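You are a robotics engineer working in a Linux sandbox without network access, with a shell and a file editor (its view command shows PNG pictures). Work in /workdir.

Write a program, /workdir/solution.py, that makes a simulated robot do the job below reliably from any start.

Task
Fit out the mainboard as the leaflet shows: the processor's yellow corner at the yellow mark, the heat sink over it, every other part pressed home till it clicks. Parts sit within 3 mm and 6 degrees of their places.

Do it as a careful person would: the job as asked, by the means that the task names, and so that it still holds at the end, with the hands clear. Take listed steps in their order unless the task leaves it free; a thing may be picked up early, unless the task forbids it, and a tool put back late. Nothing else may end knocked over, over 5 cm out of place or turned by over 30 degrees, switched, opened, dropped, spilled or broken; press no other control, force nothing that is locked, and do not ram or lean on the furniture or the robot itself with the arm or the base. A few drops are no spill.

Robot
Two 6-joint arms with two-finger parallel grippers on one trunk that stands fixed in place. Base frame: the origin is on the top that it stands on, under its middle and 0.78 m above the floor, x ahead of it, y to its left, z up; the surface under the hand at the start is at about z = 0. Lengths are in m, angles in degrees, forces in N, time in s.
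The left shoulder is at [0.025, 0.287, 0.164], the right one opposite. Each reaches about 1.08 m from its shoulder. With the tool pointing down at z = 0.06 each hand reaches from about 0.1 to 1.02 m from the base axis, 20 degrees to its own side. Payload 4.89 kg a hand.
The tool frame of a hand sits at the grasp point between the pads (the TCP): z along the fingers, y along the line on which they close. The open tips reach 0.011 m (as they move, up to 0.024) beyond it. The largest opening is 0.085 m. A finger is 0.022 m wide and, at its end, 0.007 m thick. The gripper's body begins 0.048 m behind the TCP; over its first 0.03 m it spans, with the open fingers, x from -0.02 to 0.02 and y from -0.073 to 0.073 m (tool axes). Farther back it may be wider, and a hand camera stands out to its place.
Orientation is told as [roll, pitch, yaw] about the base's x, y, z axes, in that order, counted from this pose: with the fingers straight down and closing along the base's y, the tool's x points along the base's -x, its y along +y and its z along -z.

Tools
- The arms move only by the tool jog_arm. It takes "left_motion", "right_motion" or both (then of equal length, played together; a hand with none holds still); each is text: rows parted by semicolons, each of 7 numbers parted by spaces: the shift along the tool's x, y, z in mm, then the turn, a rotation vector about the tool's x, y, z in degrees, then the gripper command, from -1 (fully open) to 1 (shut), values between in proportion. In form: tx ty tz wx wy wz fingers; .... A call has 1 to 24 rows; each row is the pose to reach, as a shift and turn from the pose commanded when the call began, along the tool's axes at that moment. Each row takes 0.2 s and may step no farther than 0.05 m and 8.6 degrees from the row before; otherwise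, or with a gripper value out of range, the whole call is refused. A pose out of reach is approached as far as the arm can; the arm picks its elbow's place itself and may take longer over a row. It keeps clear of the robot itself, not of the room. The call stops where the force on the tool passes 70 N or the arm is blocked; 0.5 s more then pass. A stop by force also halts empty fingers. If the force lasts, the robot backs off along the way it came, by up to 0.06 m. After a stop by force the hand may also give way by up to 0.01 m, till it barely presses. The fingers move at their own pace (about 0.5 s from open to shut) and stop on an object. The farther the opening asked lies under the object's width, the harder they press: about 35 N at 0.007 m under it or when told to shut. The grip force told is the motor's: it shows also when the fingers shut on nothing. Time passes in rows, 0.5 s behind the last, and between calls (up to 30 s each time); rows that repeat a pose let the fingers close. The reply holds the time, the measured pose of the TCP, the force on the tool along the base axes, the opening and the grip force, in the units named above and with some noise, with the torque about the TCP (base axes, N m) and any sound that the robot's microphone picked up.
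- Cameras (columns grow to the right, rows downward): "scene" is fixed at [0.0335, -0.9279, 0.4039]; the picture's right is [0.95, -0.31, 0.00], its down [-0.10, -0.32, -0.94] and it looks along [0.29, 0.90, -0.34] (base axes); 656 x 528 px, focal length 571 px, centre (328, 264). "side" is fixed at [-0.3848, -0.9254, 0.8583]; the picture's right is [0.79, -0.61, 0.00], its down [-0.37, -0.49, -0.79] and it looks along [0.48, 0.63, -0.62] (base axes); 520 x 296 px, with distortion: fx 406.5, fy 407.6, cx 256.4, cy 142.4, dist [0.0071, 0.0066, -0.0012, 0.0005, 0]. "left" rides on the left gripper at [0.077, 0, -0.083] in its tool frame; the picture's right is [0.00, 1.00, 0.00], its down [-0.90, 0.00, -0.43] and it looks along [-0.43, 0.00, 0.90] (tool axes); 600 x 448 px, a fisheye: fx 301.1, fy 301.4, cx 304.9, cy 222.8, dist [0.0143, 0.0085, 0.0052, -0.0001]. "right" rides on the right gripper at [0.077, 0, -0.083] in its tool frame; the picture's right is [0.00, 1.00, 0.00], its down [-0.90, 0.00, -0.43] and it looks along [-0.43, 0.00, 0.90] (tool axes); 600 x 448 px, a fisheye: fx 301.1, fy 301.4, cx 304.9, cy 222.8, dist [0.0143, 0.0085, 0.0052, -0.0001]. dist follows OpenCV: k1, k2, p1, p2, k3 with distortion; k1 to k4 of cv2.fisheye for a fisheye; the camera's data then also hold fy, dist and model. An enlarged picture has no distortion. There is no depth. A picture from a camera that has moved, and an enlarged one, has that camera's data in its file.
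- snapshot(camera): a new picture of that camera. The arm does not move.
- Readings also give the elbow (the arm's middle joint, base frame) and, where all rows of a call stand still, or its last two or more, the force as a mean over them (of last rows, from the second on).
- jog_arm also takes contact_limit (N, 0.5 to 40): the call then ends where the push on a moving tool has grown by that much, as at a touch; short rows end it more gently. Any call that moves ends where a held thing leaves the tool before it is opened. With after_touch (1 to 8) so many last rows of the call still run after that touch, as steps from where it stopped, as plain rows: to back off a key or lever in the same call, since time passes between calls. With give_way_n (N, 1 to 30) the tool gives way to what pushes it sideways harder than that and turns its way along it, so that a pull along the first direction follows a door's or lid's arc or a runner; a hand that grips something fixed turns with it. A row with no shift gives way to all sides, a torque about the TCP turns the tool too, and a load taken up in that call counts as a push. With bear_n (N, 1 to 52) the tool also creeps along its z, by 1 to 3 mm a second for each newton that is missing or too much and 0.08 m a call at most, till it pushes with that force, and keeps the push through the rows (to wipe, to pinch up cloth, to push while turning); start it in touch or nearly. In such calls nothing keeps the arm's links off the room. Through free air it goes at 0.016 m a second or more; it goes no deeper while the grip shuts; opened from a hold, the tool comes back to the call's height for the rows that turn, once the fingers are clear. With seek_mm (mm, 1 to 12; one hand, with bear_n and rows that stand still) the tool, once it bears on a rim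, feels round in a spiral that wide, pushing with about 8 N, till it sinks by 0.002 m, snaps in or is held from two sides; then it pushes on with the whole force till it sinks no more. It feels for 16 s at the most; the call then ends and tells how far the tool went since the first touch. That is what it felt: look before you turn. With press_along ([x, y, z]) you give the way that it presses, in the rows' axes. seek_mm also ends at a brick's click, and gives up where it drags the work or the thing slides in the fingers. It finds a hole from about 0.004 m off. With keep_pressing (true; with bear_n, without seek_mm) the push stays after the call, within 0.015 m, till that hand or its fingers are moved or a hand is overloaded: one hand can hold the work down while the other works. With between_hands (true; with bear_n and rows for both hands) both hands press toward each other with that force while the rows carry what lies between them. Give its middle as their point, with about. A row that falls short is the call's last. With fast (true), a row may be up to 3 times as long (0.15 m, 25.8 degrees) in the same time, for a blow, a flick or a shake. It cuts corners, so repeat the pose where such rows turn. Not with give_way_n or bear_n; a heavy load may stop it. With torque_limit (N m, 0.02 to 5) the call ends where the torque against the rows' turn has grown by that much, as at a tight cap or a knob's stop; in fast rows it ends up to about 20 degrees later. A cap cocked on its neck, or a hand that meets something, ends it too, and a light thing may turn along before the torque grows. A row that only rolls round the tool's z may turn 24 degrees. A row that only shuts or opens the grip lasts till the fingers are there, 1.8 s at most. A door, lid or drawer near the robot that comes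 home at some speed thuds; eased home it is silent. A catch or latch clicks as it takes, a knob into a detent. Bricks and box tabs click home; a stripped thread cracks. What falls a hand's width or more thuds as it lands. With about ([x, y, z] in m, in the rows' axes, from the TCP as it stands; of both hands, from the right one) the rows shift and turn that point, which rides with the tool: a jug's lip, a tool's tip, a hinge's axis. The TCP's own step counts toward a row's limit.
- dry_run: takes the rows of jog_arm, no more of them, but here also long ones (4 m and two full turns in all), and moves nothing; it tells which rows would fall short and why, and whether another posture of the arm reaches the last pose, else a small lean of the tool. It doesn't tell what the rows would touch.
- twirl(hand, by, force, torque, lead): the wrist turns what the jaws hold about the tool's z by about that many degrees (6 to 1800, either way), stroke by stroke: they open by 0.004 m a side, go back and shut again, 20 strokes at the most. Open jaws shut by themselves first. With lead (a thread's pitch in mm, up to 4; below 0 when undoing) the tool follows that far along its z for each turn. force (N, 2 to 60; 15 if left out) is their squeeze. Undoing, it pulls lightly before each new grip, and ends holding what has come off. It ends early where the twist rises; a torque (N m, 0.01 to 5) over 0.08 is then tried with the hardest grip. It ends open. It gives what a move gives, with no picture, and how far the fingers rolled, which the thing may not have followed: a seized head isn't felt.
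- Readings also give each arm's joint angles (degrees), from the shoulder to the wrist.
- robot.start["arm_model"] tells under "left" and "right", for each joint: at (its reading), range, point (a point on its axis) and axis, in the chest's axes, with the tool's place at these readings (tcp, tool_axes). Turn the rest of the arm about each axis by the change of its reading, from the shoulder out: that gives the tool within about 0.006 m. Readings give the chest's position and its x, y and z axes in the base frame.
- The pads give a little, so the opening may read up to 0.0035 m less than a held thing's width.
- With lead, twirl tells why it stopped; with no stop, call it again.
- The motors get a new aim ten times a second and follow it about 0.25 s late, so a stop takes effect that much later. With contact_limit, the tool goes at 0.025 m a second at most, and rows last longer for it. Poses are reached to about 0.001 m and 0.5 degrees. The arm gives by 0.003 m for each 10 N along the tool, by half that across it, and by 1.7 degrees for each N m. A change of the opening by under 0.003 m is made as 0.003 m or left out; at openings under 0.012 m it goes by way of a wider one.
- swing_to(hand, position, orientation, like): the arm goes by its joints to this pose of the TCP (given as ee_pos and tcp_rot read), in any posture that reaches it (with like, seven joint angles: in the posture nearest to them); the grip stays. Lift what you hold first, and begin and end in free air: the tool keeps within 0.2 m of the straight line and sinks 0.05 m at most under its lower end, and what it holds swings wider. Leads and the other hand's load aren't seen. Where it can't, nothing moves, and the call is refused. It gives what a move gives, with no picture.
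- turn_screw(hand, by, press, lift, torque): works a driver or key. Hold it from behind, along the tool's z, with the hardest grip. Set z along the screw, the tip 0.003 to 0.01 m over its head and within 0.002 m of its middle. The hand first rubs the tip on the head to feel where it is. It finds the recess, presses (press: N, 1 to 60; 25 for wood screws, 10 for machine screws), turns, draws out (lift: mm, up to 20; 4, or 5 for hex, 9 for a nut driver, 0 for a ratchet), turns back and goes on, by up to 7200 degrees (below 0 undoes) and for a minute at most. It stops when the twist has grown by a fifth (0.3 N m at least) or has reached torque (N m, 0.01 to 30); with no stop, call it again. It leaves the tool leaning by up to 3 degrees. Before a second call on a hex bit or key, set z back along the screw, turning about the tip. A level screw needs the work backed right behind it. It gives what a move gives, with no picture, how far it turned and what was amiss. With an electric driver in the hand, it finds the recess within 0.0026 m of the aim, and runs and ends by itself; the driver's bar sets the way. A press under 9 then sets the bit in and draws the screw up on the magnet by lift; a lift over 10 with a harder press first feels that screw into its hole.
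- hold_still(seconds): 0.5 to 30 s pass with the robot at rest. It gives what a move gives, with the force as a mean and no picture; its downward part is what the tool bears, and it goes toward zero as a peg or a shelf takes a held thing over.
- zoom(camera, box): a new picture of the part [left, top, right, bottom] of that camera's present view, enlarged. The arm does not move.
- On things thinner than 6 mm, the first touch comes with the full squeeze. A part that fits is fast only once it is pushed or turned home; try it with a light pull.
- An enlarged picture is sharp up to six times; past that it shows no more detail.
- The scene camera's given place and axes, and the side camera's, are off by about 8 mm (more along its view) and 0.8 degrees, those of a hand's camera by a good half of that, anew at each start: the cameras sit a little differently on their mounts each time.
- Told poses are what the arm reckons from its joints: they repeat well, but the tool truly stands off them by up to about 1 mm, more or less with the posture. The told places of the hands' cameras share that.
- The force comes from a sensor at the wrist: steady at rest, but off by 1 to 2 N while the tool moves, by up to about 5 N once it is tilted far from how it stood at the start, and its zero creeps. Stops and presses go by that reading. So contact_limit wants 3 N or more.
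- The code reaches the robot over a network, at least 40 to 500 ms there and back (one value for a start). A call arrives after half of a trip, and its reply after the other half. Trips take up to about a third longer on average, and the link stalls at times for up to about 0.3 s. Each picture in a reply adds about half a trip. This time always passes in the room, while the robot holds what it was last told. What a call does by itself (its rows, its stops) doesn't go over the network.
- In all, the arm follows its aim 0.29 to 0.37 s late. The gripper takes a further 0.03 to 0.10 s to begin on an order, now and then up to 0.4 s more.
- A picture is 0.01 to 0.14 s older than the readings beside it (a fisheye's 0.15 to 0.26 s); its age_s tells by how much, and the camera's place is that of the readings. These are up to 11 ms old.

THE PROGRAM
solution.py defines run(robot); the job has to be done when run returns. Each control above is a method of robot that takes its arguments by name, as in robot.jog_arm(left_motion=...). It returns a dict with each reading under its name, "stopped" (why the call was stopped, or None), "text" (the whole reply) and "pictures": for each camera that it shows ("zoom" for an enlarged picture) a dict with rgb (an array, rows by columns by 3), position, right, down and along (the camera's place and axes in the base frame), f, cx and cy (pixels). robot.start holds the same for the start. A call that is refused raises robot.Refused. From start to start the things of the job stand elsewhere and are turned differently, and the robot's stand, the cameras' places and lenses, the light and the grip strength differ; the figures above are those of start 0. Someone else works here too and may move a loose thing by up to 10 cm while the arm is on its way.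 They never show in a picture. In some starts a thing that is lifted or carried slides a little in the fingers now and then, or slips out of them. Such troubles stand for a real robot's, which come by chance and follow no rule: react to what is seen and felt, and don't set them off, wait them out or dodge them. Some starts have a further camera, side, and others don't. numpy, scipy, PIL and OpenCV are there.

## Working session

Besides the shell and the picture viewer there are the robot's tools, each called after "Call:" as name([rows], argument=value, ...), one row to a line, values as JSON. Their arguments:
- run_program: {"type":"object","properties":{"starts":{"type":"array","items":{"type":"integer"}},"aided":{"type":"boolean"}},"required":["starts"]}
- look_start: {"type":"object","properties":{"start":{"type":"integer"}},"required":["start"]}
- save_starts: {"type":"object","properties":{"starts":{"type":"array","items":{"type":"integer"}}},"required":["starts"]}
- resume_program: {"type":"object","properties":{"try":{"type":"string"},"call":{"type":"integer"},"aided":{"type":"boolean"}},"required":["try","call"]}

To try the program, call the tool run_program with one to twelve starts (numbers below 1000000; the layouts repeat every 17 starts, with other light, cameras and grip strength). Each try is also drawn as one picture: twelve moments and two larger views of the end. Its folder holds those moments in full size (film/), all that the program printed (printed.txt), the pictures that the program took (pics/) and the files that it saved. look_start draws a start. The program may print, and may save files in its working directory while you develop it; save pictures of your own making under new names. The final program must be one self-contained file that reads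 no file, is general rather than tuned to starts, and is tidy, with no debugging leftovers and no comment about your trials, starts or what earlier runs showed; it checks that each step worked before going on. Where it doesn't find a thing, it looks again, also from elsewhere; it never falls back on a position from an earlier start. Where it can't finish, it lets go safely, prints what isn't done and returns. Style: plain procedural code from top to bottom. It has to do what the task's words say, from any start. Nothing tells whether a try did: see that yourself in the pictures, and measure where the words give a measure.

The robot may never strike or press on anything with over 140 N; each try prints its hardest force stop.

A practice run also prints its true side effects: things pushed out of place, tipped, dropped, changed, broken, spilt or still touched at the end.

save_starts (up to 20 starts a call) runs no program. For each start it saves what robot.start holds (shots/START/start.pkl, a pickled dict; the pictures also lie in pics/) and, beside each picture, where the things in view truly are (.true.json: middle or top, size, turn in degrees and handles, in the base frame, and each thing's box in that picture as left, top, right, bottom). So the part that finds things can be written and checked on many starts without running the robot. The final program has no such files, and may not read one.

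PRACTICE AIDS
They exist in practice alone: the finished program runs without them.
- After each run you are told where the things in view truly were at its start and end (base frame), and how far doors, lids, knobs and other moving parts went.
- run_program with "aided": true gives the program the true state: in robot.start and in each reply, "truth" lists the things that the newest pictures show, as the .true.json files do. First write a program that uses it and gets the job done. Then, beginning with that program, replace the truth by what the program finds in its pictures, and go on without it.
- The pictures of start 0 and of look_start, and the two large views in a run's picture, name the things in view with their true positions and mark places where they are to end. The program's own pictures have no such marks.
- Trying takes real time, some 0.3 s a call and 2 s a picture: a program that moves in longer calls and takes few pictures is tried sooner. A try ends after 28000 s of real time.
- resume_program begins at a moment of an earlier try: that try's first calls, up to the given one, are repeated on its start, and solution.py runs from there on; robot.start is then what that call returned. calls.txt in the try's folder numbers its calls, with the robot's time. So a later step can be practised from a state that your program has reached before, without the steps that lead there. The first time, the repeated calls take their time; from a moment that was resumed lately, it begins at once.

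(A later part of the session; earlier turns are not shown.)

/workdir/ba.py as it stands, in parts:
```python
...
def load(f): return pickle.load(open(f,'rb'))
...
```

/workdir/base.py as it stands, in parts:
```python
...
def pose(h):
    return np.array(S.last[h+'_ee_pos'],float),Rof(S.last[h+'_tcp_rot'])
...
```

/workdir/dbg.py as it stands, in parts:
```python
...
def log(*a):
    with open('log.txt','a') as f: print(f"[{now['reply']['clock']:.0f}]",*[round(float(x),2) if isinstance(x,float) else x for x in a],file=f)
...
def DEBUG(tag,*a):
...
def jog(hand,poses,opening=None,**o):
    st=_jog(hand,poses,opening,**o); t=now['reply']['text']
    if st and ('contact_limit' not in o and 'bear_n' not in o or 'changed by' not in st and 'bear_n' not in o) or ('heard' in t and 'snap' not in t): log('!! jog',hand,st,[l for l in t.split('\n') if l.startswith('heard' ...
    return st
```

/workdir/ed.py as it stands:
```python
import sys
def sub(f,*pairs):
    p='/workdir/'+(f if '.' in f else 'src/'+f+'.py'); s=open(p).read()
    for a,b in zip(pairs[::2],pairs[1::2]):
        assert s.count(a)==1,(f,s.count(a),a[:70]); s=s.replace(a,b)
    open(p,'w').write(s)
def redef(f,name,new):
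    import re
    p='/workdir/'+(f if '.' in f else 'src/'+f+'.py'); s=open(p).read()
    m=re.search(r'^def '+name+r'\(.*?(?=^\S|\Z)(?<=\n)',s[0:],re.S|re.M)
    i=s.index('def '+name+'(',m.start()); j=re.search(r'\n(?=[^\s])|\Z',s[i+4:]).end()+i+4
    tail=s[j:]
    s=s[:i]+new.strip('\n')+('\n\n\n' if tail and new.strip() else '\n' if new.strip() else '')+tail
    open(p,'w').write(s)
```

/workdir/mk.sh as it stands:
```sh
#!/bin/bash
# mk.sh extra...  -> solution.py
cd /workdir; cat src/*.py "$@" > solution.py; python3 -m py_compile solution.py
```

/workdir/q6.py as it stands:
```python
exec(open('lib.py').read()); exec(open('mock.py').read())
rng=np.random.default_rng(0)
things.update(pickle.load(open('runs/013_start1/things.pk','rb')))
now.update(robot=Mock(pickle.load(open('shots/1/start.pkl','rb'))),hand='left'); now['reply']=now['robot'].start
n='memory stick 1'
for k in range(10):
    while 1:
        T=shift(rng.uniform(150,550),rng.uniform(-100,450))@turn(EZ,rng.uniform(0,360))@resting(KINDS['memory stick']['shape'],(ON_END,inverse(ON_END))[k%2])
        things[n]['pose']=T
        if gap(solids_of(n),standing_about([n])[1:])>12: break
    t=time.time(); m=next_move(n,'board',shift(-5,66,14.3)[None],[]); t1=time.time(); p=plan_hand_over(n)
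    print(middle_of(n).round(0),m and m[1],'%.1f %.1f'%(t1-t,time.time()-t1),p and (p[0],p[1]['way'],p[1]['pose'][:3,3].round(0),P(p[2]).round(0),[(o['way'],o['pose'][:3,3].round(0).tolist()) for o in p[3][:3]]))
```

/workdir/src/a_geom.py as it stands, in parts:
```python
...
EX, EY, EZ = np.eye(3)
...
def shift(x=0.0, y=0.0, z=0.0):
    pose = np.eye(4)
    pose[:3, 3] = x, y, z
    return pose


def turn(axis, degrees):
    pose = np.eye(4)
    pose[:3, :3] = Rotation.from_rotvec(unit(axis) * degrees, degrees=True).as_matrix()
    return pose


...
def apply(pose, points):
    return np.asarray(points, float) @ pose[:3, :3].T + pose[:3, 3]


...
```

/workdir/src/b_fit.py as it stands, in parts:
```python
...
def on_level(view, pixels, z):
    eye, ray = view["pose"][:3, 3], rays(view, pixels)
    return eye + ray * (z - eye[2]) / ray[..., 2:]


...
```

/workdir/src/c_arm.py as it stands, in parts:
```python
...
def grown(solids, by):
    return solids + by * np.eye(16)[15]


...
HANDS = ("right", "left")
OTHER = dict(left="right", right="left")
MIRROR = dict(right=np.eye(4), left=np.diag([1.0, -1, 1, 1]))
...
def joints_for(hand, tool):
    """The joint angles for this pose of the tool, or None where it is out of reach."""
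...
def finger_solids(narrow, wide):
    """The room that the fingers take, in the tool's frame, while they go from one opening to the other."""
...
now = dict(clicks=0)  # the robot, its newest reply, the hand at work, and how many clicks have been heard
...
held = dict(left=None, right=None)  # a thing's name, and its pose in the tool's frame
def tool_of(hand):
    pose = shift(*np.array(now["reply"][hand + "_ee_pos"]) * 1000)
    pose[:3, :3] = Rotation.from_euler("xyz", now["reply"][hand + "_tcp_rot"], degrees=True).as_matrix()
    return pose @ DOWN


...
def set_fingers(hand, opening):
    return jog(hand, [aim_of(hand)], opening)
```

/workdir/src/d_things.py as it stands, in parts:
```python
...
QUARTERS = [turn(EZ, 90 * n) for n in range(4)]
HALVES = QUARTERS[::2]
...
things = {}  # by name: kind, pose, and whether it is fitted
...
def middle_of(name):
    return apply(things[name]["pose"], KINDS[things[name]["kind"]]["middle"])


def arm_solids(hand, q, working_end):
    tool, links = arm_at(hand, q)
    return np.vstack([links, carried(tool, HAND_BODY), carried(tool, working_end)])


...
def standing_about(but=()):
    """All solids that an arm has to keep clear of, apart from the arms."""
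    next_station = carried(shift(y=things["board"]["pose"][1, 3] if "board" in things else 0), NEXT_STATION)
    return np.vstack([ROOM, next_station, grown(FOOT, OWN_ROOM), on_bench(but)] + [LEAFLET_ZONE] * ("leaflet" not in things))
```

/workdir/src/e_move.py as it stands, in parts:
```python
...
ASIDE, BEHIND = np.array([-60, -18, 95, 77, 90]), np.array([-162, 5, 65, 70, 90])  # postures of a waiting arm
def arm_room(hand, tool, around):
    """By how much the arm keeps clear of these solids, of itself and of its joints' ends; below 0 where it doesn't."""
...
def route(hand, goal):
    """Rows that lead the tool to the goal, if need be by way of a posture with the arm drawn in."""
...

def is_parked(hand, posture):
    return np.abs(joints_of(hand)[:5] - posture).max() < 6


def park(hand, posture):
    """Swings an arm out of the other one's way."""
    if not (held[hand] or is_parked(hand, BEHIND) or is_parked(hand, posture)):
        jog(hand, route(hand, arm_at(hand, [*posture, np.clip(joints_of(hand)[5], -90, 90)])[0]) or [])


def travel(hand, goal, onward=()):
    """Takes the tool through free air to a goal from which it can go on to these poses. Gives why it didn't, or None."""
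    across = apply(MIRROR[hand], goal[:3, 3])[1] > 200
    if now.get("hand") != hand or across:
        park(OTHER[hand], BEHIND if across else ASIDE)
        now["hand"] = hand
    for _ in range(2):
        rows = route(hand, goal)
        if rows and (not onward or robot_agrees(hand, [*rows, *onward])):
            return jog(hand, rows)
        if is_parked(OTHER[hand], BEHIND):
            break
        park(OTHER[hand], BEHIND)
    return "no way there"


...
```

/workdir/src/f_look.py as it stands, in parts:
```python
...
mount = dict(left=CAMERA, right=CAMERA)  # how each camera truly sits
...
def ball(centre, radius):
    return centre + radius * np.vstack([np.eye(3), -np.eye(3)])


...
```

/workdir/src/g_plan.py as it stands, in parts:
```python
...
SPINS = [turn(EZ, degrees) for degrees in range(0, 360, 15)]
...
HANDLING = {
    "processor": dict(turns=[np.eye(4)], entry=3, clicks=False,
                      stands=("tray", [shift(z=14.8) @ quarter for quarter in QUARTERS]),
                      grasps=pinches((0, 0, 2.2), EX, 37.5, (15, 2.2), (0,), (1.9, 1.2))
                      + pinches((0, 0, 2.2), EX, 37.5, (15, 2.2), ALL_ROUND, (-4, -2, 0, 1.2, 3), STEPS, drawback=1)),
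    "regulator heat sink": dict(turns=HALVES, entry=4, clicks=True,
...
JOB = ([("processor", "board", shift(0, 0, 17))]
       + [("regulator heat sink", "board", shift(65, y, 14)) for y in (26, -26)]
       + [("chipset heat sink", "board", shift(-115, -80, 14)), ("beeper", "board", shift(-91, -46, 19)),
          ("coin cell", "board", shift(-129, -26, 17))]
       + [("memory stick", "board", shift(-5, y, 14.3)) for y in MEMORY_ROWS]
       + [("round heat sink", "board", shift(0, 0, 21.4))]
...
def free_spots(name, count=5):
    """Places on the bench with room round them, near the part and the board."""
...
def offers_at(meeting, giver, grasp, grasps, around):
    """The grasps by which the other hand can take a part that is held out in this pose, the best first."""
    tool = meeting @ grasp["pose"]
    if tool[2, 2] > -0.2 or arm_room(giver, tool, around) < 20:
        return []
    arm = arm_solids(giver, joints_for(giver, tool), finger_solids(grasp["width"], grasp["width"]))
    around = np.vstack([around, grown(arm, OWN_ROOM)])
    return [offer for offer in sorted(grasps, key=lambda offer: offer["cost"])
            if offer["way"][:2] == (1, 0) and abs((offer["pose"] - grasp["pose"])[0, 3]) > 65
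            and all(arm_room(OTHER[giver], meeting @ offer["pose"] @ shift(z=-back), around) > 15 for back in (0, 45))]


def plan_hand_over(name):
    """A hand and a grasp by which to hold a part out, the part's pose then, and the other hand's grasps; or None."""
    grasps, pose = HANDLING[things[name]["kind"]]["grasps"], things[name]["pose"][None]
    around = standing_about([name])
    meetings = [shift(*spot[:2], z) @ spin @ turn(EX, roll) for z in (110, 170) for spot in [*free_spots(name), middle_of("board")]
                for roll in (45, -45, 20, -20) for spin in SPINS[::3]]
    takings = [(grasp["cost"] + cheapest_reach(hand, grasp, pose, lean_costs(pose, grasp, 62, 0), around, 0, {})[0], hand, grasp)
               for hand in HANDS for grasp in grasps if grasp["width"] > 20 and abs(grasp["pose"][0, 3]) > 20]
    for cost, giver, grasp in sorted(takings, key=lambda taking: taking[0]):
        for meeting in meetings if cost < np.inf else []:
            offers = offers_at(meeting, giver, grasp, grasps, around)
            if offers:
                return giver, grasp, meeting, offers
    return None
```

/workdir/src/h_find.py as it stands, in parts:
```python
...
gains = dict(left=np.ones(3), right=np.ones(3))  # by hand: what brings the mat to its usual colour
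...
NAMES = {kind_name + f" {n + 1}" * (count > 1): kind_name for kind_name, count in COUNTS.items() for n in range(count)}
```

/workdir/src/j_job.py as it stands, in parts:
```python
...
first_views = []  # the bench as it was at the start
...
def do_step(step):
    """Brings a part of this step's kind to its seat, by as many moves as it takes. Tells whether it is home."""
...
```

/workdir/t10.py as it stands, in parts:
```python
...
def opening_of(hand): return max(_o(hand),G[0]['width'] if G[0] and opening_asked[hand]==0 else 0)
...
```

```bash
cd /workdir && cat >> q6.py <<'E'
grasps=HANDLING['memory stick']['grasps']; around=standing_about([n])
g=[g for g in grasps if g['width']>20 and abs(g['pose'][0,3])>20]
print([(x['way'],x['pose'][:3,3].round(0).tolist(),round(x['cost'],1)) for x in g[:12]])
g=g[0]
for roll in (45,-45):
  for yaw in (0,90,180,270):
    M=shift(355,0,130)@turn(EZ,yaw)@turn(EX,roll); tool=M@g['pose']
    for giver in HANDS:
        r=arm_room(giver,tool,around)
        if tool[2,2]<-.2 and r>0:
            arm=arm_solids(giver, joints_for(giver, tool), finger_solids(35.6,35.6)); a2=np.vstack([around,grown(arm,10)])
            print(roll,yaw,giver,round(r),[(round(o['pose'][0,3]),o['way'][2],round(arm_room(OTHER[giver],M@o['pose'],a2))) for o in grasps if o['way'][:2]==(1,0) and o['pose'][2,3]<46 ])
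E
sed -i 's/range(10)/range(1)/' q6.py; python3 q6.py
```

```text
[521. 432.   3.] None 1.9 1.5 None
[((2, 0, 0), [-52.0, 21.0, 18.0], np.float64(2.7)), ((2, 0, 1), [-52.0, 21.0, 18.0], np.float64(2.7)), ((2, 0, 0), [-52.0, 21.0, 18.0], np.float64(2.9)), ((2, 0, 1), [-52.0, 21.0, 18.0], np.float64(2.9)), ((2, 0, 0), [-52.0, 18.0, 18.0], np.float64(2.5)), ((2, 0, 1), [-52.0, 18.0, 18.0], np.float64(2.5)), ((2, 180, 0), [-52.0, -21.0, 18.0], np.float64(2.7)), ((2, 180, 1), [-52.0, -21.0, 18.0], np.float64(2.7)), ((2, 180, 0), [-52.0, -21.0, 18.0], np.float64(2.9)), ((2, 180, 1), [-52.0, -21.0, 18.0], np.float64(2.9)), ((2, 180, 0), [-52.0, -18.0, 18.0], np.float64(2.5)), ((2, 180, 1), [-52.0, -18.0, 18.0], np.float64(2.5))]
45 0 right 18 [(0, 0, -88), (0, 1, -88), (20, 0, -82), (20, 1, -82), (-20, 0, -95), (-20, 1, -95), (40, 0, -77), (40, 1, -77), (-40, 0, -102), (-40, 1, -102)]
45 0 left 18 [(0, 0, 11), (0, 1, 11), (20, 0, 18), (20, 1, 17), (-20, 0, 7), (-20, 1, 7), (40, 0, 18), (40, 1, 15), (-40, 0, 7), (-40, 1, 7)]
45 90 right 18 [(0, 0, 11), (0, 1, 11), (20, 0, 18), (20, 1, 18), (-20, 0, 7), (-20, 1, 7), (40, 0, 18), (40, 1, 18), (-40, 0, 7), (-40, 1, 7)]
45 90 left 11 [(0, 0, 11), (0, 1, 11), (20, 0, 18), (20, 1, 18), (-20, 0, 7), (-20, 1, 7), (40, 0, 18), (40, 1, 18), (-40, 0, 7), (-40, 1, 7)]
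45 180 right 18 [(0, 0, 11), (0, 1, 11), (20, 0, 18), (20, 1, 18), (-20, 0, 7), (-20, 1, 7), (40, 0, 18), (40, 1, 18), (-40, 0, 7), (-40, 1, 7)]
45 180 left 18 [(0, 0, -101), (0, 1, -101), (20, 0, -94), (20, 1, -94), (-20, 0, -107), (-20, 1, -107), (40, 0, -86), (40, 1, -86), (-40, 0, -110), (-40, 1, -110)]
45 270 right 18 [(0, 0, 11), (0, 1, 11), (20, 0, 10), (20, 1, 18), (-20, 0, 7), (-20, 1, 7), (40, 0, 8), (40, 1, 18), (-40, 0, 7), (-40, 1, 7)]
45 270 left 18 [(0, 0, 11), (0, 1, 11), (20, 0, 18), (20, 1, 12), (-20, 0, 7), (-20, 1, 7), (40, 0, 18), (40, 1, 14), (-40, 0, 7), (-40, 1, 7)]
```

```bash
cd /workdir && python3 - <<'E'
from ed import *
sub('g_plan','arm_room(giver, tool, around) < 20','arm_room(giver, tool, around) < 15')
s=open('q6.py').read(); open('q6.py','w').write(s[:s.index("grasps=HANDLING")].replace('range(1)','range(10)'))
E
python3 q6.py | cut -c1-250
```

```text
[521. 432.   3.] None 2.0 0.4 ('left', (2, 0, 1), array([52., 21., 18.]), array([560., 445., 110.,  45.,   0.,   0.]), [((1, 0, 0), [-20.0, 0.0, 46.0]), ((1, 0, 1), [-20.0, 0.0, 46.0]), ((1, 0, 0), [-20.0, 0.0, 50.0])])
[166. 303.   3.] None 1.7 0.4 ('right', (2, 180, 1), array([-52., -21.,  18.]), array([610., 345., 110., -45.,   0.,   0.]), [((1, 0, 0), [20.0, 0.0, 46.0]), ((1, 0, 1), [20.0, 0.0, 46.0]), ((1, 0, 0), [20.0, 0.0, 50.0])])
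[161. 296.   3.] None 0.1 0.4 ('right', (2, 0, 1), array([52., 21., 18.]), array([610., 345., 110.,   0.,  69., 166.]), [((1, 0, 0), [-20.0, 0.0, 46.0]), ((1, 0, 1), [-20.0, 0.0, 46.0]), ((1, 0, 0), [-20.0, 0.0, 50.0])])
[154. 101.   3.] None 0.2 0.6 ('right', (2, 180, 0), array([ 52., -21.,  18.]), array([510., 470., 110., -45.,   0.,   0.]), [((1, 0, 0), [-20.0, 0.0, 46.0]), ((1, 0, 1), [-20.0, 0.0, 46.0]), ((1, 0, 0), [-20.0, 0.0, 50.0])])
[179. 175.   3.] None 1.8 0.4 ('right', (2, 0, 0), array([-52.,  21.,  18.]), array([510., 470., 110.,  22.,  52., 126.]), [((1, 0, 0), [20.0, 0.0, 46.0]), ((1, 0, 1), [20.0, 0.0, 46.0]), ((1, 0, 0), [20.0, 0.0, 50.0])])
[187. 218.   3.] None 1.3 0.4 ('right', (2, 180, 0), array([ 52., -21.,  18.]), array([510., 470., 110., -45.,   0.,   0.]), [((1, 0, 0), [-20.0, 0.0, 46.0]), ((1, 0, 1), [-20.0, 0.0, 46.0]), ((1, 0, 0), [-20.0, 0.0, 50.0])])
[201. 299.   3.] None 1.7 0.4 ('right', (2, 0, 1), array([-52.,  21.,  18.]), array([510., 470., 110.,  22.,  52., 126.]), [((1, 0, 0), [20.0, 0.0, 46.0]), ((1, 0, 1), [20.0, 0.0, 46.0]), ((1, 0, 0), [20.0, 0.0, 50.0])])
[180. 203.   3.] None 1.1 0.4 ('right', (2, 180, 0), array([ 52., -21.,  18.]), array([510., 470., 110., -45.,   0.,   0.]), [((1, 0, 0), [-20.0, 0.0, 46.0]), ((1, 0, 1), [-20.0, 0.0, 46.0]), ((1, 0, 0), [-20.0, 0.0, 50.0])])
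[155. 166.   3.] None 3.3 0.4 ('right', (2, 0, 1), array([52., 21., 18.]), array([610., 345., 110.,   0.,  69., 166.]), [((1, 0, 0), [-20.0, 0.0, 46.0]), ((1, 0, 1), [-20.0, 0.0, 46.0]), ((1, 0, 0), [-20.0, 0.0, 50.0])])
[539. 394.   3.] None 2.2 0.4 ('left', (2, 180, 0), array([ 52., -21.,  18.]), array([610., 270., 110., -22., -52., 126.]), [((1, 0, 0), [-20.0, 0.0, 46.0]), ((1, 0, 1), [-20.0, 0.0, 46.0]), ((1, 0, 0), [-20.0, 0.0, 50.0])])
```

```bash
cd /workdir && python3 - <<'E'
from ed import *
sub('g_plan','''    meetings = [shift(*spot[:2], z) @ spin @ turn(EX, roll) for z in (110, 170) for spot in [*free_spots(name), middle_of("board")]
                for roll in (45, -45, 20, -20) for spin in SPINS[::3]]
''','''    meetings = [shift(x, 0, z) @ quarter @ turn(EX, roll) for x, z in ((330, 130), (280, 190))
                for quarter in HALVES + QUARTERS[1::2] for roll in (45, -45)]
''','''    for cost, giver, grasp in sorted(takings, key=lambda taking: taking[0]):''','''    for cost, giver, grasp in sorted(takings, key=lambda taking: taking[0] + 2 * is_across(taking[1], pose[0])):''')
sub('e_move','''    across = apply(MIRROR[hand], goal[:3, 3])[1] > 200
    if now.get("hand") != hand or across:
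        park(OTHER[hand], BEHIND if across else ASIDE)
''','''    if now.get("hand") != hand or is_across(hand, goal):
        park(OTHER[hand], BEHIND if is_across(hand, goal) else ASIDE)
''','''def is_parked(''','''def is_across(hand, pose):
    """Whether this is well on the other arm's side."""
    return (MIRROR[hand] @ pose)[1, 3] > 200


def is_parked(''')
E
python3 q6.py | cut -c1-150
cat > xcache.py <<'E'

_lob=look_over_bench
START=[None]
def look_over_bench():
    import glob
    c=pickle.load(open('/workdir/cache.pk','rb')).get(tuple(np.round(now['robot'].start['pictures']['scene']['position'],4)))
    if c is None: return _lob()
    things.update(c['things']); mount.update(c['mount']); gains.update(c['gains']); now['hand']='right'; park('left',ASIDE); START[0]=c['s']
    for f in sorted(glob.glob(f"/workdir/runs/013_start{c['s']}/sur_*.pkl")):
        v=pickle.load(open(f,'rb'))
        if 'jpg' in v: v['rgb']=np.ascontiguousarray(cv2.imdecode(v.pop('jpg'),1)[:,:,::-1])
        v['pose']=v['tool']@mount[v['hand']]; v['subject']=ball(on_level(v,np.array([300.,300]),0),200); first_views.append(v)
    return []
E
cat > xdrop.py <<'E'

_travel=travel; DROPPED={}; RNG=np.random.default_rng(5)
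def travel(hand,goal,onward=()):
    if held[hand] and abs(goal[1,3]-things['board']['pose'][1,3])<150 and goal[2,3]<125 and NAMES[held[hand][0]] not in DROPPED and NAMES[held[hand][0]] in DROPS:
        k=NAMES[held[hand][0]]; DROPPED[k]=1; rows=route(hand,goal)
        if rows:
            n=max(1,int(len(rows)*DROPS[k])); jog(hand,rows[:n]); log('INDUCED',k,n,len(rows),tool_of(hand)[:3,3].round(0))
            w=opening_of(hand); set_fingers(hand,min(85,w+16)); set_fingers(hand,0); return 'the held thing left the tool'
    return _travel(hand,goal,onward)
DROPS={}
def run(robot):
    now.update(robot=robot, reply=robot.start, hand=None)
    look_over_bench(); DROPS.update(PLANS[START[0]]); done=set()
    for step in JOB:
        if step[0] in DROPS and step[0] not in done:
            done.add(step[0]); ok=do_step(step); DEBUG("note","DONE" if ok else "FAILED",step[0]); print(step[0],ok,end='; ')
E
cat > x2.py <<'E'
PLANS={3:{'processor':.75,'regulator heat sink':.7,'memory stick':.4},4:{'chipset heat sink':.75,'beeper':.8,'coin cell':.75},
5:{'memory stick':.7,'yellow card':.7,'coin cell':.5},6:{'round heat sink':.7,'push pin':.8,'fan':.7}}
E
./mk.sh dbg.py xcache.py xdrop.py x2.py
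```

```text
[521. 432.   3.] None 2.0 0.1 ('left', (2, 0, 1), array([52., 21., 18.]), array([330.,   0., 130.,  45.,   0.,   0.]), [((1, 0, 0), [-20.0, 0.0, 46.0]
[166. 303.   3.] None 1.7 0.1 ('right', (2, 180, 1), array([-52., -21.,  18.]), array([330.,   0., 130., -45.,   0.,   0.]), [((1, 0, 0), [20.0, 0.0, 
[161. 296.   3.] None 0.1 0.1 ('right', (2, 0, 1), array([52., 21., 18.]), array([330.,   0., 130.,   0.,  69., 166.]), [((1, 0, 1), [-20.0, 0.0, 46.0
[154. 101.   3.] None 0.2 0.1 ('right', (2, 180, 0), array([ 52., -21.,  18.]), array([330.,   0., 130., -45.,   0.,   0.]), [((1, 0, 0), [-20.0, 0.0,
[179. 175.   3.] None 1.7 0.1 ('right', (2, 0, 0), array([-52.,  21.,  18.]), array([330.,   0., 130.,   0.,  69., 166.]), [((1, 0, 1), [20.0, 0.0, 46
[187. 218.   3.] None 1.2 0.1 ('right', (2, 180, 0), array([ 52., -21.,  18.]), array([330.,   0., 130., -45.,   0.,   0.]), [((1, 0, 0), [-20.0, 0.0,
[201. 299.   3.] None 1.6 0.1 ('right', (2, 0, 1), array([-52.,  21.,  18.]), array([330.,   0., 130.,   0.,  69., 166.]), [((1, 0, 1), [20.0, 0.0, 46
[180. 203.   3.] None 1.1 0.1 ('right', (2, 180, 0), array([ 52., -21.,  18.]), array([330.,   0., 130., -45.,   0.,   0.]), [((1, 0, 0), [-20.0, 0.0,
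[155. 166.   3.] None 3.4 0.1 ('right', (2, 0, 1), array([52., 21., 18.]), array([330.,   0., 130.,   0.,  69., 166.]), [((1, 0, 1), [-20.0, 0.0, 46.0
[539. 394.   3.] None 2.6 0.1 ('left', (2, 180, 0), array([ 52., -21.,  18.]), array([330.,   0., 130.,  -0., -69., 166.]), [((1, 0, 1), [-20.0, 0.0, 
```

Call:
run_program(starts=[3,4,5,6], aided=true)

```text
start 3: the program ran to its end; ended at 628 s after 400 calls; force stops 0; side effects: none; picture: runs/021_start3/film.png
truly, at the start (base frame, m): processor middle [0.28, -0.272, 0.017], turned -90.0 degrees; round heat sink middle [0.504, -0.301, 0.018], turned -54.0 degrees; chipset heat sink middle [0.127, -0.291, 0.009], turned 59.0 degrees; regulator heat sink middle [0.324, -0.223, 0.007], turned -1.0 degrees; regulator heat sink middle [0.331, -0.38, 0.02], turned -90.0 degrees; coin cell middle [0.28, -0.33, 0.017], turned -90.0 degrees; beeper middle [0.167, -0.374, 0.007], turned 23.0 degrees; red memory stick middle [0.233, 0.239, 0.026], turned -78.0 degrees; red memory stick middle [0.239, 0.213, 0.026], turned -78.0 degrees; red memory stick middle [0.244, 0.186, 0.026], turned -78.0 degrees; red memory stick middle [0.249, 0.16, 0.026], turned -78.0 degrees; push pin middle [0.212, -0.287, 0.007], turned 150.0 degrees; push pin middle [0.521, -0.409, 0.007], turned 104.0 degrees; push pin middle [0.445, -0.415, 0.007], turned 47.0 degrees; push pin middle [0.334, -0.275, 0.015], turned 115.0 degrees; processor fan middle [0.396, -0.514, 0.008], turned -127.0 degrees
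truly, at the end (base frame, m): processor middle [0.395, -0.051, 0.019], turned -90.0 degrees; round heat sink middle [0.504, -0.301, 0.018], turned -54.0 degrees; chipset heat sink middle [0.127, -0.291, 0.009], turned 59.0 degrees; regulator heat sink middle [0.324, -0.223, 0.007], turned -1.0 degrees; regulator heat sink middle [0.46, -0.024, 0.026], turned -90.0 degrees; coin cell middle [0.28, -0.33, 0.017], turned -90.0 degrees; beeper middle [0.167, -0.374, 0.007], turned 23.0 degrees; red memory stick middle [0.39, -0.116, 0.032], turned -90.0 degrees; red memory stick middle [0.239, 0.212, 0.026], turned -78.0 degrees; red memory stick middle [0.244, 0.186, 0.026], turned -78.0 degrees; red memory stick middle [0.477, -0.065, 0.018], turned 131.0 degrees; push pin middle [0.212, -0.287, 0.007], turned 150.0 degrees; push pin middle [0.521, -0.409, 0.007], turned 104.0 degrees; push pin middle [0.445, -0.415, 0.007], turned 47.0 degrees; push pin middle [0.335, -0.274, 0.015], turned 25.0 degrees; processor fan middle [0.396, -0.514, 0.008], turned -127.0 degrees
processor True; regulator heat sink True; memory stick True;

start 4: the program ran to its end; ended at 717 s after 480 calls; force stops 0; side effects: none; picture: runs/021_start4/film.png
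truly, at the start (base frame, m): processor middle [0.28, -0.222, 0.017], turned -90.0 degrees; round heat sink middle [0.471, -0.227, 0.018], turned -90.0 degrees; chipset heat sink middle [0.117, -0.258, 0.009], turned 144.0 degrees; regulator heat sink middle [0.185, -0.105, 0.007], turned -10.0 degrees; regulator heat sink middle [0.331, -0.33, 0.02], turned -90.0 degrees; coin cell middle [0.28, -0.28, 0.017], turned -90.0 degrees; beeper middle [0.465, -0.396, 0.007], turned 173.0 degrees; red memory stick middle [0.32, 0.285, 0.026], turned -88.0 degrees; red memory stick middle [0.321, 0.258, 0.026], turned -88.0 degrees; red memory stick middle [0.322, 0.231, 0.026], turned -88.0 degrees; red memory stick middle [0.323, 0.204, 0.026], turned -88.0 degrees; push pin middle [0.099, -0.061, 0.007], turned -3.0 degrees; push pin middle [0.574, -0.401, 0.007], turned -108.0 degrees; push pin middle [0.534, -0.315, 0.007], turned 145.0 degrees; push pin middle [0.513, -0.366, 0.007], turned -27.0 degrees; processor fan middle [0.33, -0.436, 0.008], turned -84.0 degrees
truly, at the end (base frame, m): processor middle [0.28, -0.222, 0.017], turned -90.0 degrees; round heat sink middle [0.471, -0.227, 0.018], turned -90.0 degrees; chipset heat sink middle [0.28, -0.08, 0.023], turned -90.0 degrees; regulator heat sink middle [0.185, -0.105, 0.007], turned -10.0 degrees; regulator heat sink middle [0.331, -0.33, 0.02], turned -90.0 degrees; coin cell middle [0.278, -0.079, 0.034], turned -75.0 degrees; beeper middle [0.307, -0.075, 0.019], turned -166.0 degrees; red memory stick middle [0.32, 0.285, 0.026], turned -88.0 degrees; red memory stick middle [0.321, 0.258, 0.026], turned -88.0 degrees; red memory stick middle [0.322, 0.231, 0.026], turned -88.0 degrees;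 red memory stick middle [0.323, 0.204, 0.026], turned -88.0 degrees; push pin middle [0.099, -0.061, 0.007], turned -3.0 degrees; push pin middle [0.574, -0.401, 0.007], turned -108.0 degrees; push pin middle [0.534, -0.315, 0.007], turned 145.0 degrees; push pin middle [0.513, -0.366, 0.007], turned -27.0 degrees; processor fan middle [0.33, -0.436, 0.008], turned -84.0 degrees
chipset heat sink True; beeper False; coin cell False;

start 5: the program ran to its end; ended at 742 s after 415 calls; force stops 1, the hardest at 70 N; side effects: none; picture: runs/021_start5/film.png
truly, at the start (base frame, m): processor middle [0.273, -0.312, 0.017], turned -90.0 degrees; round heat sink middle [0.49, -0.336, 0.018], turned -83.0 degrees; chipset heat sink middle [0.152, -0.533, 0.009], turned 150.0 degrees; regulator heat sink middle [0.324, -0.34, 0.02], turned -90.0 degrees; regulator heat sink middle [0.334, -0.404, 0.015], turned 6.0 degrees; coin cell middle [0.273, -0.37, 0.017], turned -90.0 degrees; beeper middle [0.188, -0.352, 0.007], turned -169.0 degrees; red memory stick middle [0.249, 0.164, 0.026], turned -98.0 degrees; red memory stick middle [0.246, 0.137, 0.026], turned -98.0 degrees; red memory stick middle [0.242, 0.11, 0.026], turned -98.0 degrees; red memory stick middle [0.238, 0.084, 0.026], turned -98.0 degrees; push pin middle [0.146, -0.113, 0.007], turned 68.0 degrees; push pin middle [0.258, -0.533, 0.007], turned 146.0 degrees; push pin middle [0.51, -0.478, 0.007], turned 57.0 degrees; push pin middle [0.462, -0.544, 0.007], turned 130.0 degrees; processor fan middle [0.585, -0.441, 0.008], turned -160.0 degrees
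truly, at the end (base frame, m): processor middle [0.273, -0.312, 0.017], turned -90.0 degrees; round heat sink middle [0.49, -0.336, 0.018], turned -83.0 degrees; chipset heat sink middle [0.152, -0.533, 0.009], turned 150.0 degrees; regulator heat sink middle [0.324, -0.34, 0.02], turned -90.0 degrees; regulator heat sink middle [0.334, -0.404, 0.015], turned 6.0 degrees; coin cell middle [0.266, -0.126, 0.019], turned 2.0 degrees; beeper middle [0.188, -0.352, 0.007], turned -169.0 degrees; red memory stick middle [0.249, 0.164, 0.026], turned -98.0 degrees; red memory stick middle [0.245, 0.138, 0.026], turned -98.0 degrees; red memory stick middle [0.39, -0.166, 0.032], turned -90.0 degrees; red memory stick middle [0.353, -0.115, 0.023], turned -90.0 degrees; push pin middle [0.146, -0.113, 0.007], turned 68.0 degrees; push pin middle [0.258, -0.533, 0.007], turned 146.0 degrees; push pin middle [0.51, -0.478, 0.007], turned 57.0 degrees; push pin middle [0.462, -0.544, 0.007], turned 130.0 degrees; processor fan middle [0.585, -0.441, 0.008], turned -160.0 degrees
coin cell True; memory stick True; yellow card True;

start 6: the program ran to its end; ended at 398 s after 265 calls; force stops 0; side effects: none; picture: runs/021_start6/film.png
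truly, at the start (base frame, m): processor middle [0.243, -0.289, 0.017], turned -88.0 degrees; round heat sink middle [0.55, -0.248, 0.018], turned -80.0 degrees; chipset heat sink middle [0.2, -0.405, 0.013], turned -180.0 degrees; regulator heat sink middle [0.292, -0.273, 0.015], turned -89.0 degrees; regulator heat sink middle [0.37, -0.438, 0.015], turned 54.0 degrees; coin cell middle [0.245, -0.347, 0.017], turned -88.0 degrees; beeper middle [0.199, -0.207, 0.007], turned -114.0 degrees; red memory stick middle [0.26, 0.251, 0.026], turned -87.0 degrees; red memory stick middle [0.261, 0.224, 0.026], turned -87.0 degrees; red memory stick middle [0.262, 0.197, 0.026], turned -87.0 degrees; red memory stick middle [0.263, 0.17, 0.026], turned -87.0 degrees; push pin middle [0.175, -0.292, 0.007], turned 121.0 degrees; push pin middle [0.107, -0.091, 0.007], turned -170.0 degrees; push pin middle [0.388, -0.219, 0.007], turned 148.0 degrees; push pin middle [0.483, -0.52, 0.007], turned 119.0 degrees; processor fan middle [0.427, -0.299, 0.008], turned 60.0 degrees
truly, at the end (base frame, m): processor middle [0.243, -0.289, 0.017], turned -88.0 degrees; round heat sink middle [0.345, -0.051, 0.039], turned -90.0 degrees; chipset heat sink middle [0.2, -0.404, 0.013], turned -179.0 degrees; regulator heat sink middle [0.292, -0.273, 0.015], turned -89.0 degrees; regulator heat sink middle [0.37, -0.438, 0.015], turned 54.0 degrees; coin cell middle [0.245, -0.347, 0.017], turned -88.0 degrees; beeper middle [0.199, -0.207, 0.007], turned -114.0 degrees; red memory stick middle [0.26, 0.251, 0.026], turned -87.0 degrees; red memory stick middle [0.261, 0.224, 0.026], turned -87.0 degrees; red memory stick middle [0.262, 0.197, 0.026], turned -87.0 degrees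; red memory stick middle [0.263, 0.17, 0.026], turned -87.0 degrees; push pin middle [0.175, -0.292, 0.007], turned 121.0 degrees; push pin middle [0.107, -0.091, 0.007], turned -170.0 degrees; push pin middle [0.305, -0.09, 0.032], turned -66.0 degrees; push pin middle [0.483, -0.52, 0.007], turned 119.0 degrees; processor fan middle [0.345, -0.051, 0.059], turned 90.0 degrees
round heat sink True; push pin True; fan True;
```

```bash
cd /workdir && ls && wc -l src/*.py && cat cl.sh && cat x2.py && cat xdrop.py
```

```text
__pycache__
a1.py
a2.py
a3.py
a4.py
ba.py
bak
base.py
cache.pk
cal_left_1.npy
cal_right_1.npy
cl.sh
dbg.py
dev.py
e1.py
e2.py
e3.py
e4.py
e5.py
e6.py
ed.py
grid.py
lib.py
m1.py
m2.py
m3.py
meas.py
mk.sh
mkcache.py
mock.py
mont.py
noroute.pk
p1.py
par.sh
pics
probe2.pk
probe3.pk
q1.py
q2.py
q3.py
q4.py
q5.py
q6.py
runs
s1.py
shots
show.sh
solution.py
src
start0
sumlog.py
sweep.py
t1.py
t10.py
t11.py
t2.py
t3.py
t4.py
t5.py
t6.py
t7.py
t8.py
t9.py
v
x1.py
x2.py
x_common.py
xcache.py
xdrop.py
   137 src/a_geom.py
   113 src/b_fit.py
   236 src/c_arm.py
   149 src/d_things.py
   136 src/e_move.py
    98 src/f_look.py
   236 src/g_plan.py
   115 src/h_calib.py
   271 src/h_find.py
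   274 src/i_handle.py
   264 src/j_job.py
  2029 total
#!/bin/bash
# compact log
sed -E 's/the commanded pose is now the measured one//; s/ +/ /g; s/\[ /[/g; s/ \]/]/g' "$@" | cut -c1-${W:-170}
PLANS={3:{'processor':.75,'regulator heat sink':.7,'memory stick':.4},4:{'chipset heat sink':.75,'beeper':.8,'coin cell':.75},
5:{'memory stick':.7,'yellow card':.7,'coin cell':.5},6:{'round heat sink':.7,'push pin':.8,'fan':.7}}

_travel=travel; DROPPED={}; RNG=np.random.default_rng(5)
def travel(hand,goal,onward=()):
    if held[hand] and abs(goal[1,3]-things['board']['pose'][1,3])<150 and goal[2,3]<125 and NAMES[held[hand][0]] not in DROPPED and NAMES[held[hand][0]] in DROPS:
        k=NAMES[held[hand][0]]; DROPPED[k]=1; rows=route(hand,goal)
        if rows:
            n=max(1,int(len(rows)*DROPS[k])); jog(hand,rows[:n]); log('INDUCED',k,n,len(rows),tool_of(hand)[:3,3].round(0))
            w=opening_of(hand); set_fingers(hand,min(85,w+16)); set_fingers(hand,0); return 'the held thing left the tool'
    return _travel(hand,goal,onward)
DROPS={}
def run(robot):
    now.update(robot=robot, reply=robot.start, hand=None)
    look_over_bench(); DROPS.update(PLANS[START[0]]); done=set()
    for step in JOB:
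        if step[0] in DROPS and step[0] not in done:
            done.add(step[0]); ok=do_step(step); DEBUG("note","DONE" if ok else "FAILED",step[0]); print(step[0],ok,end='; ')
```

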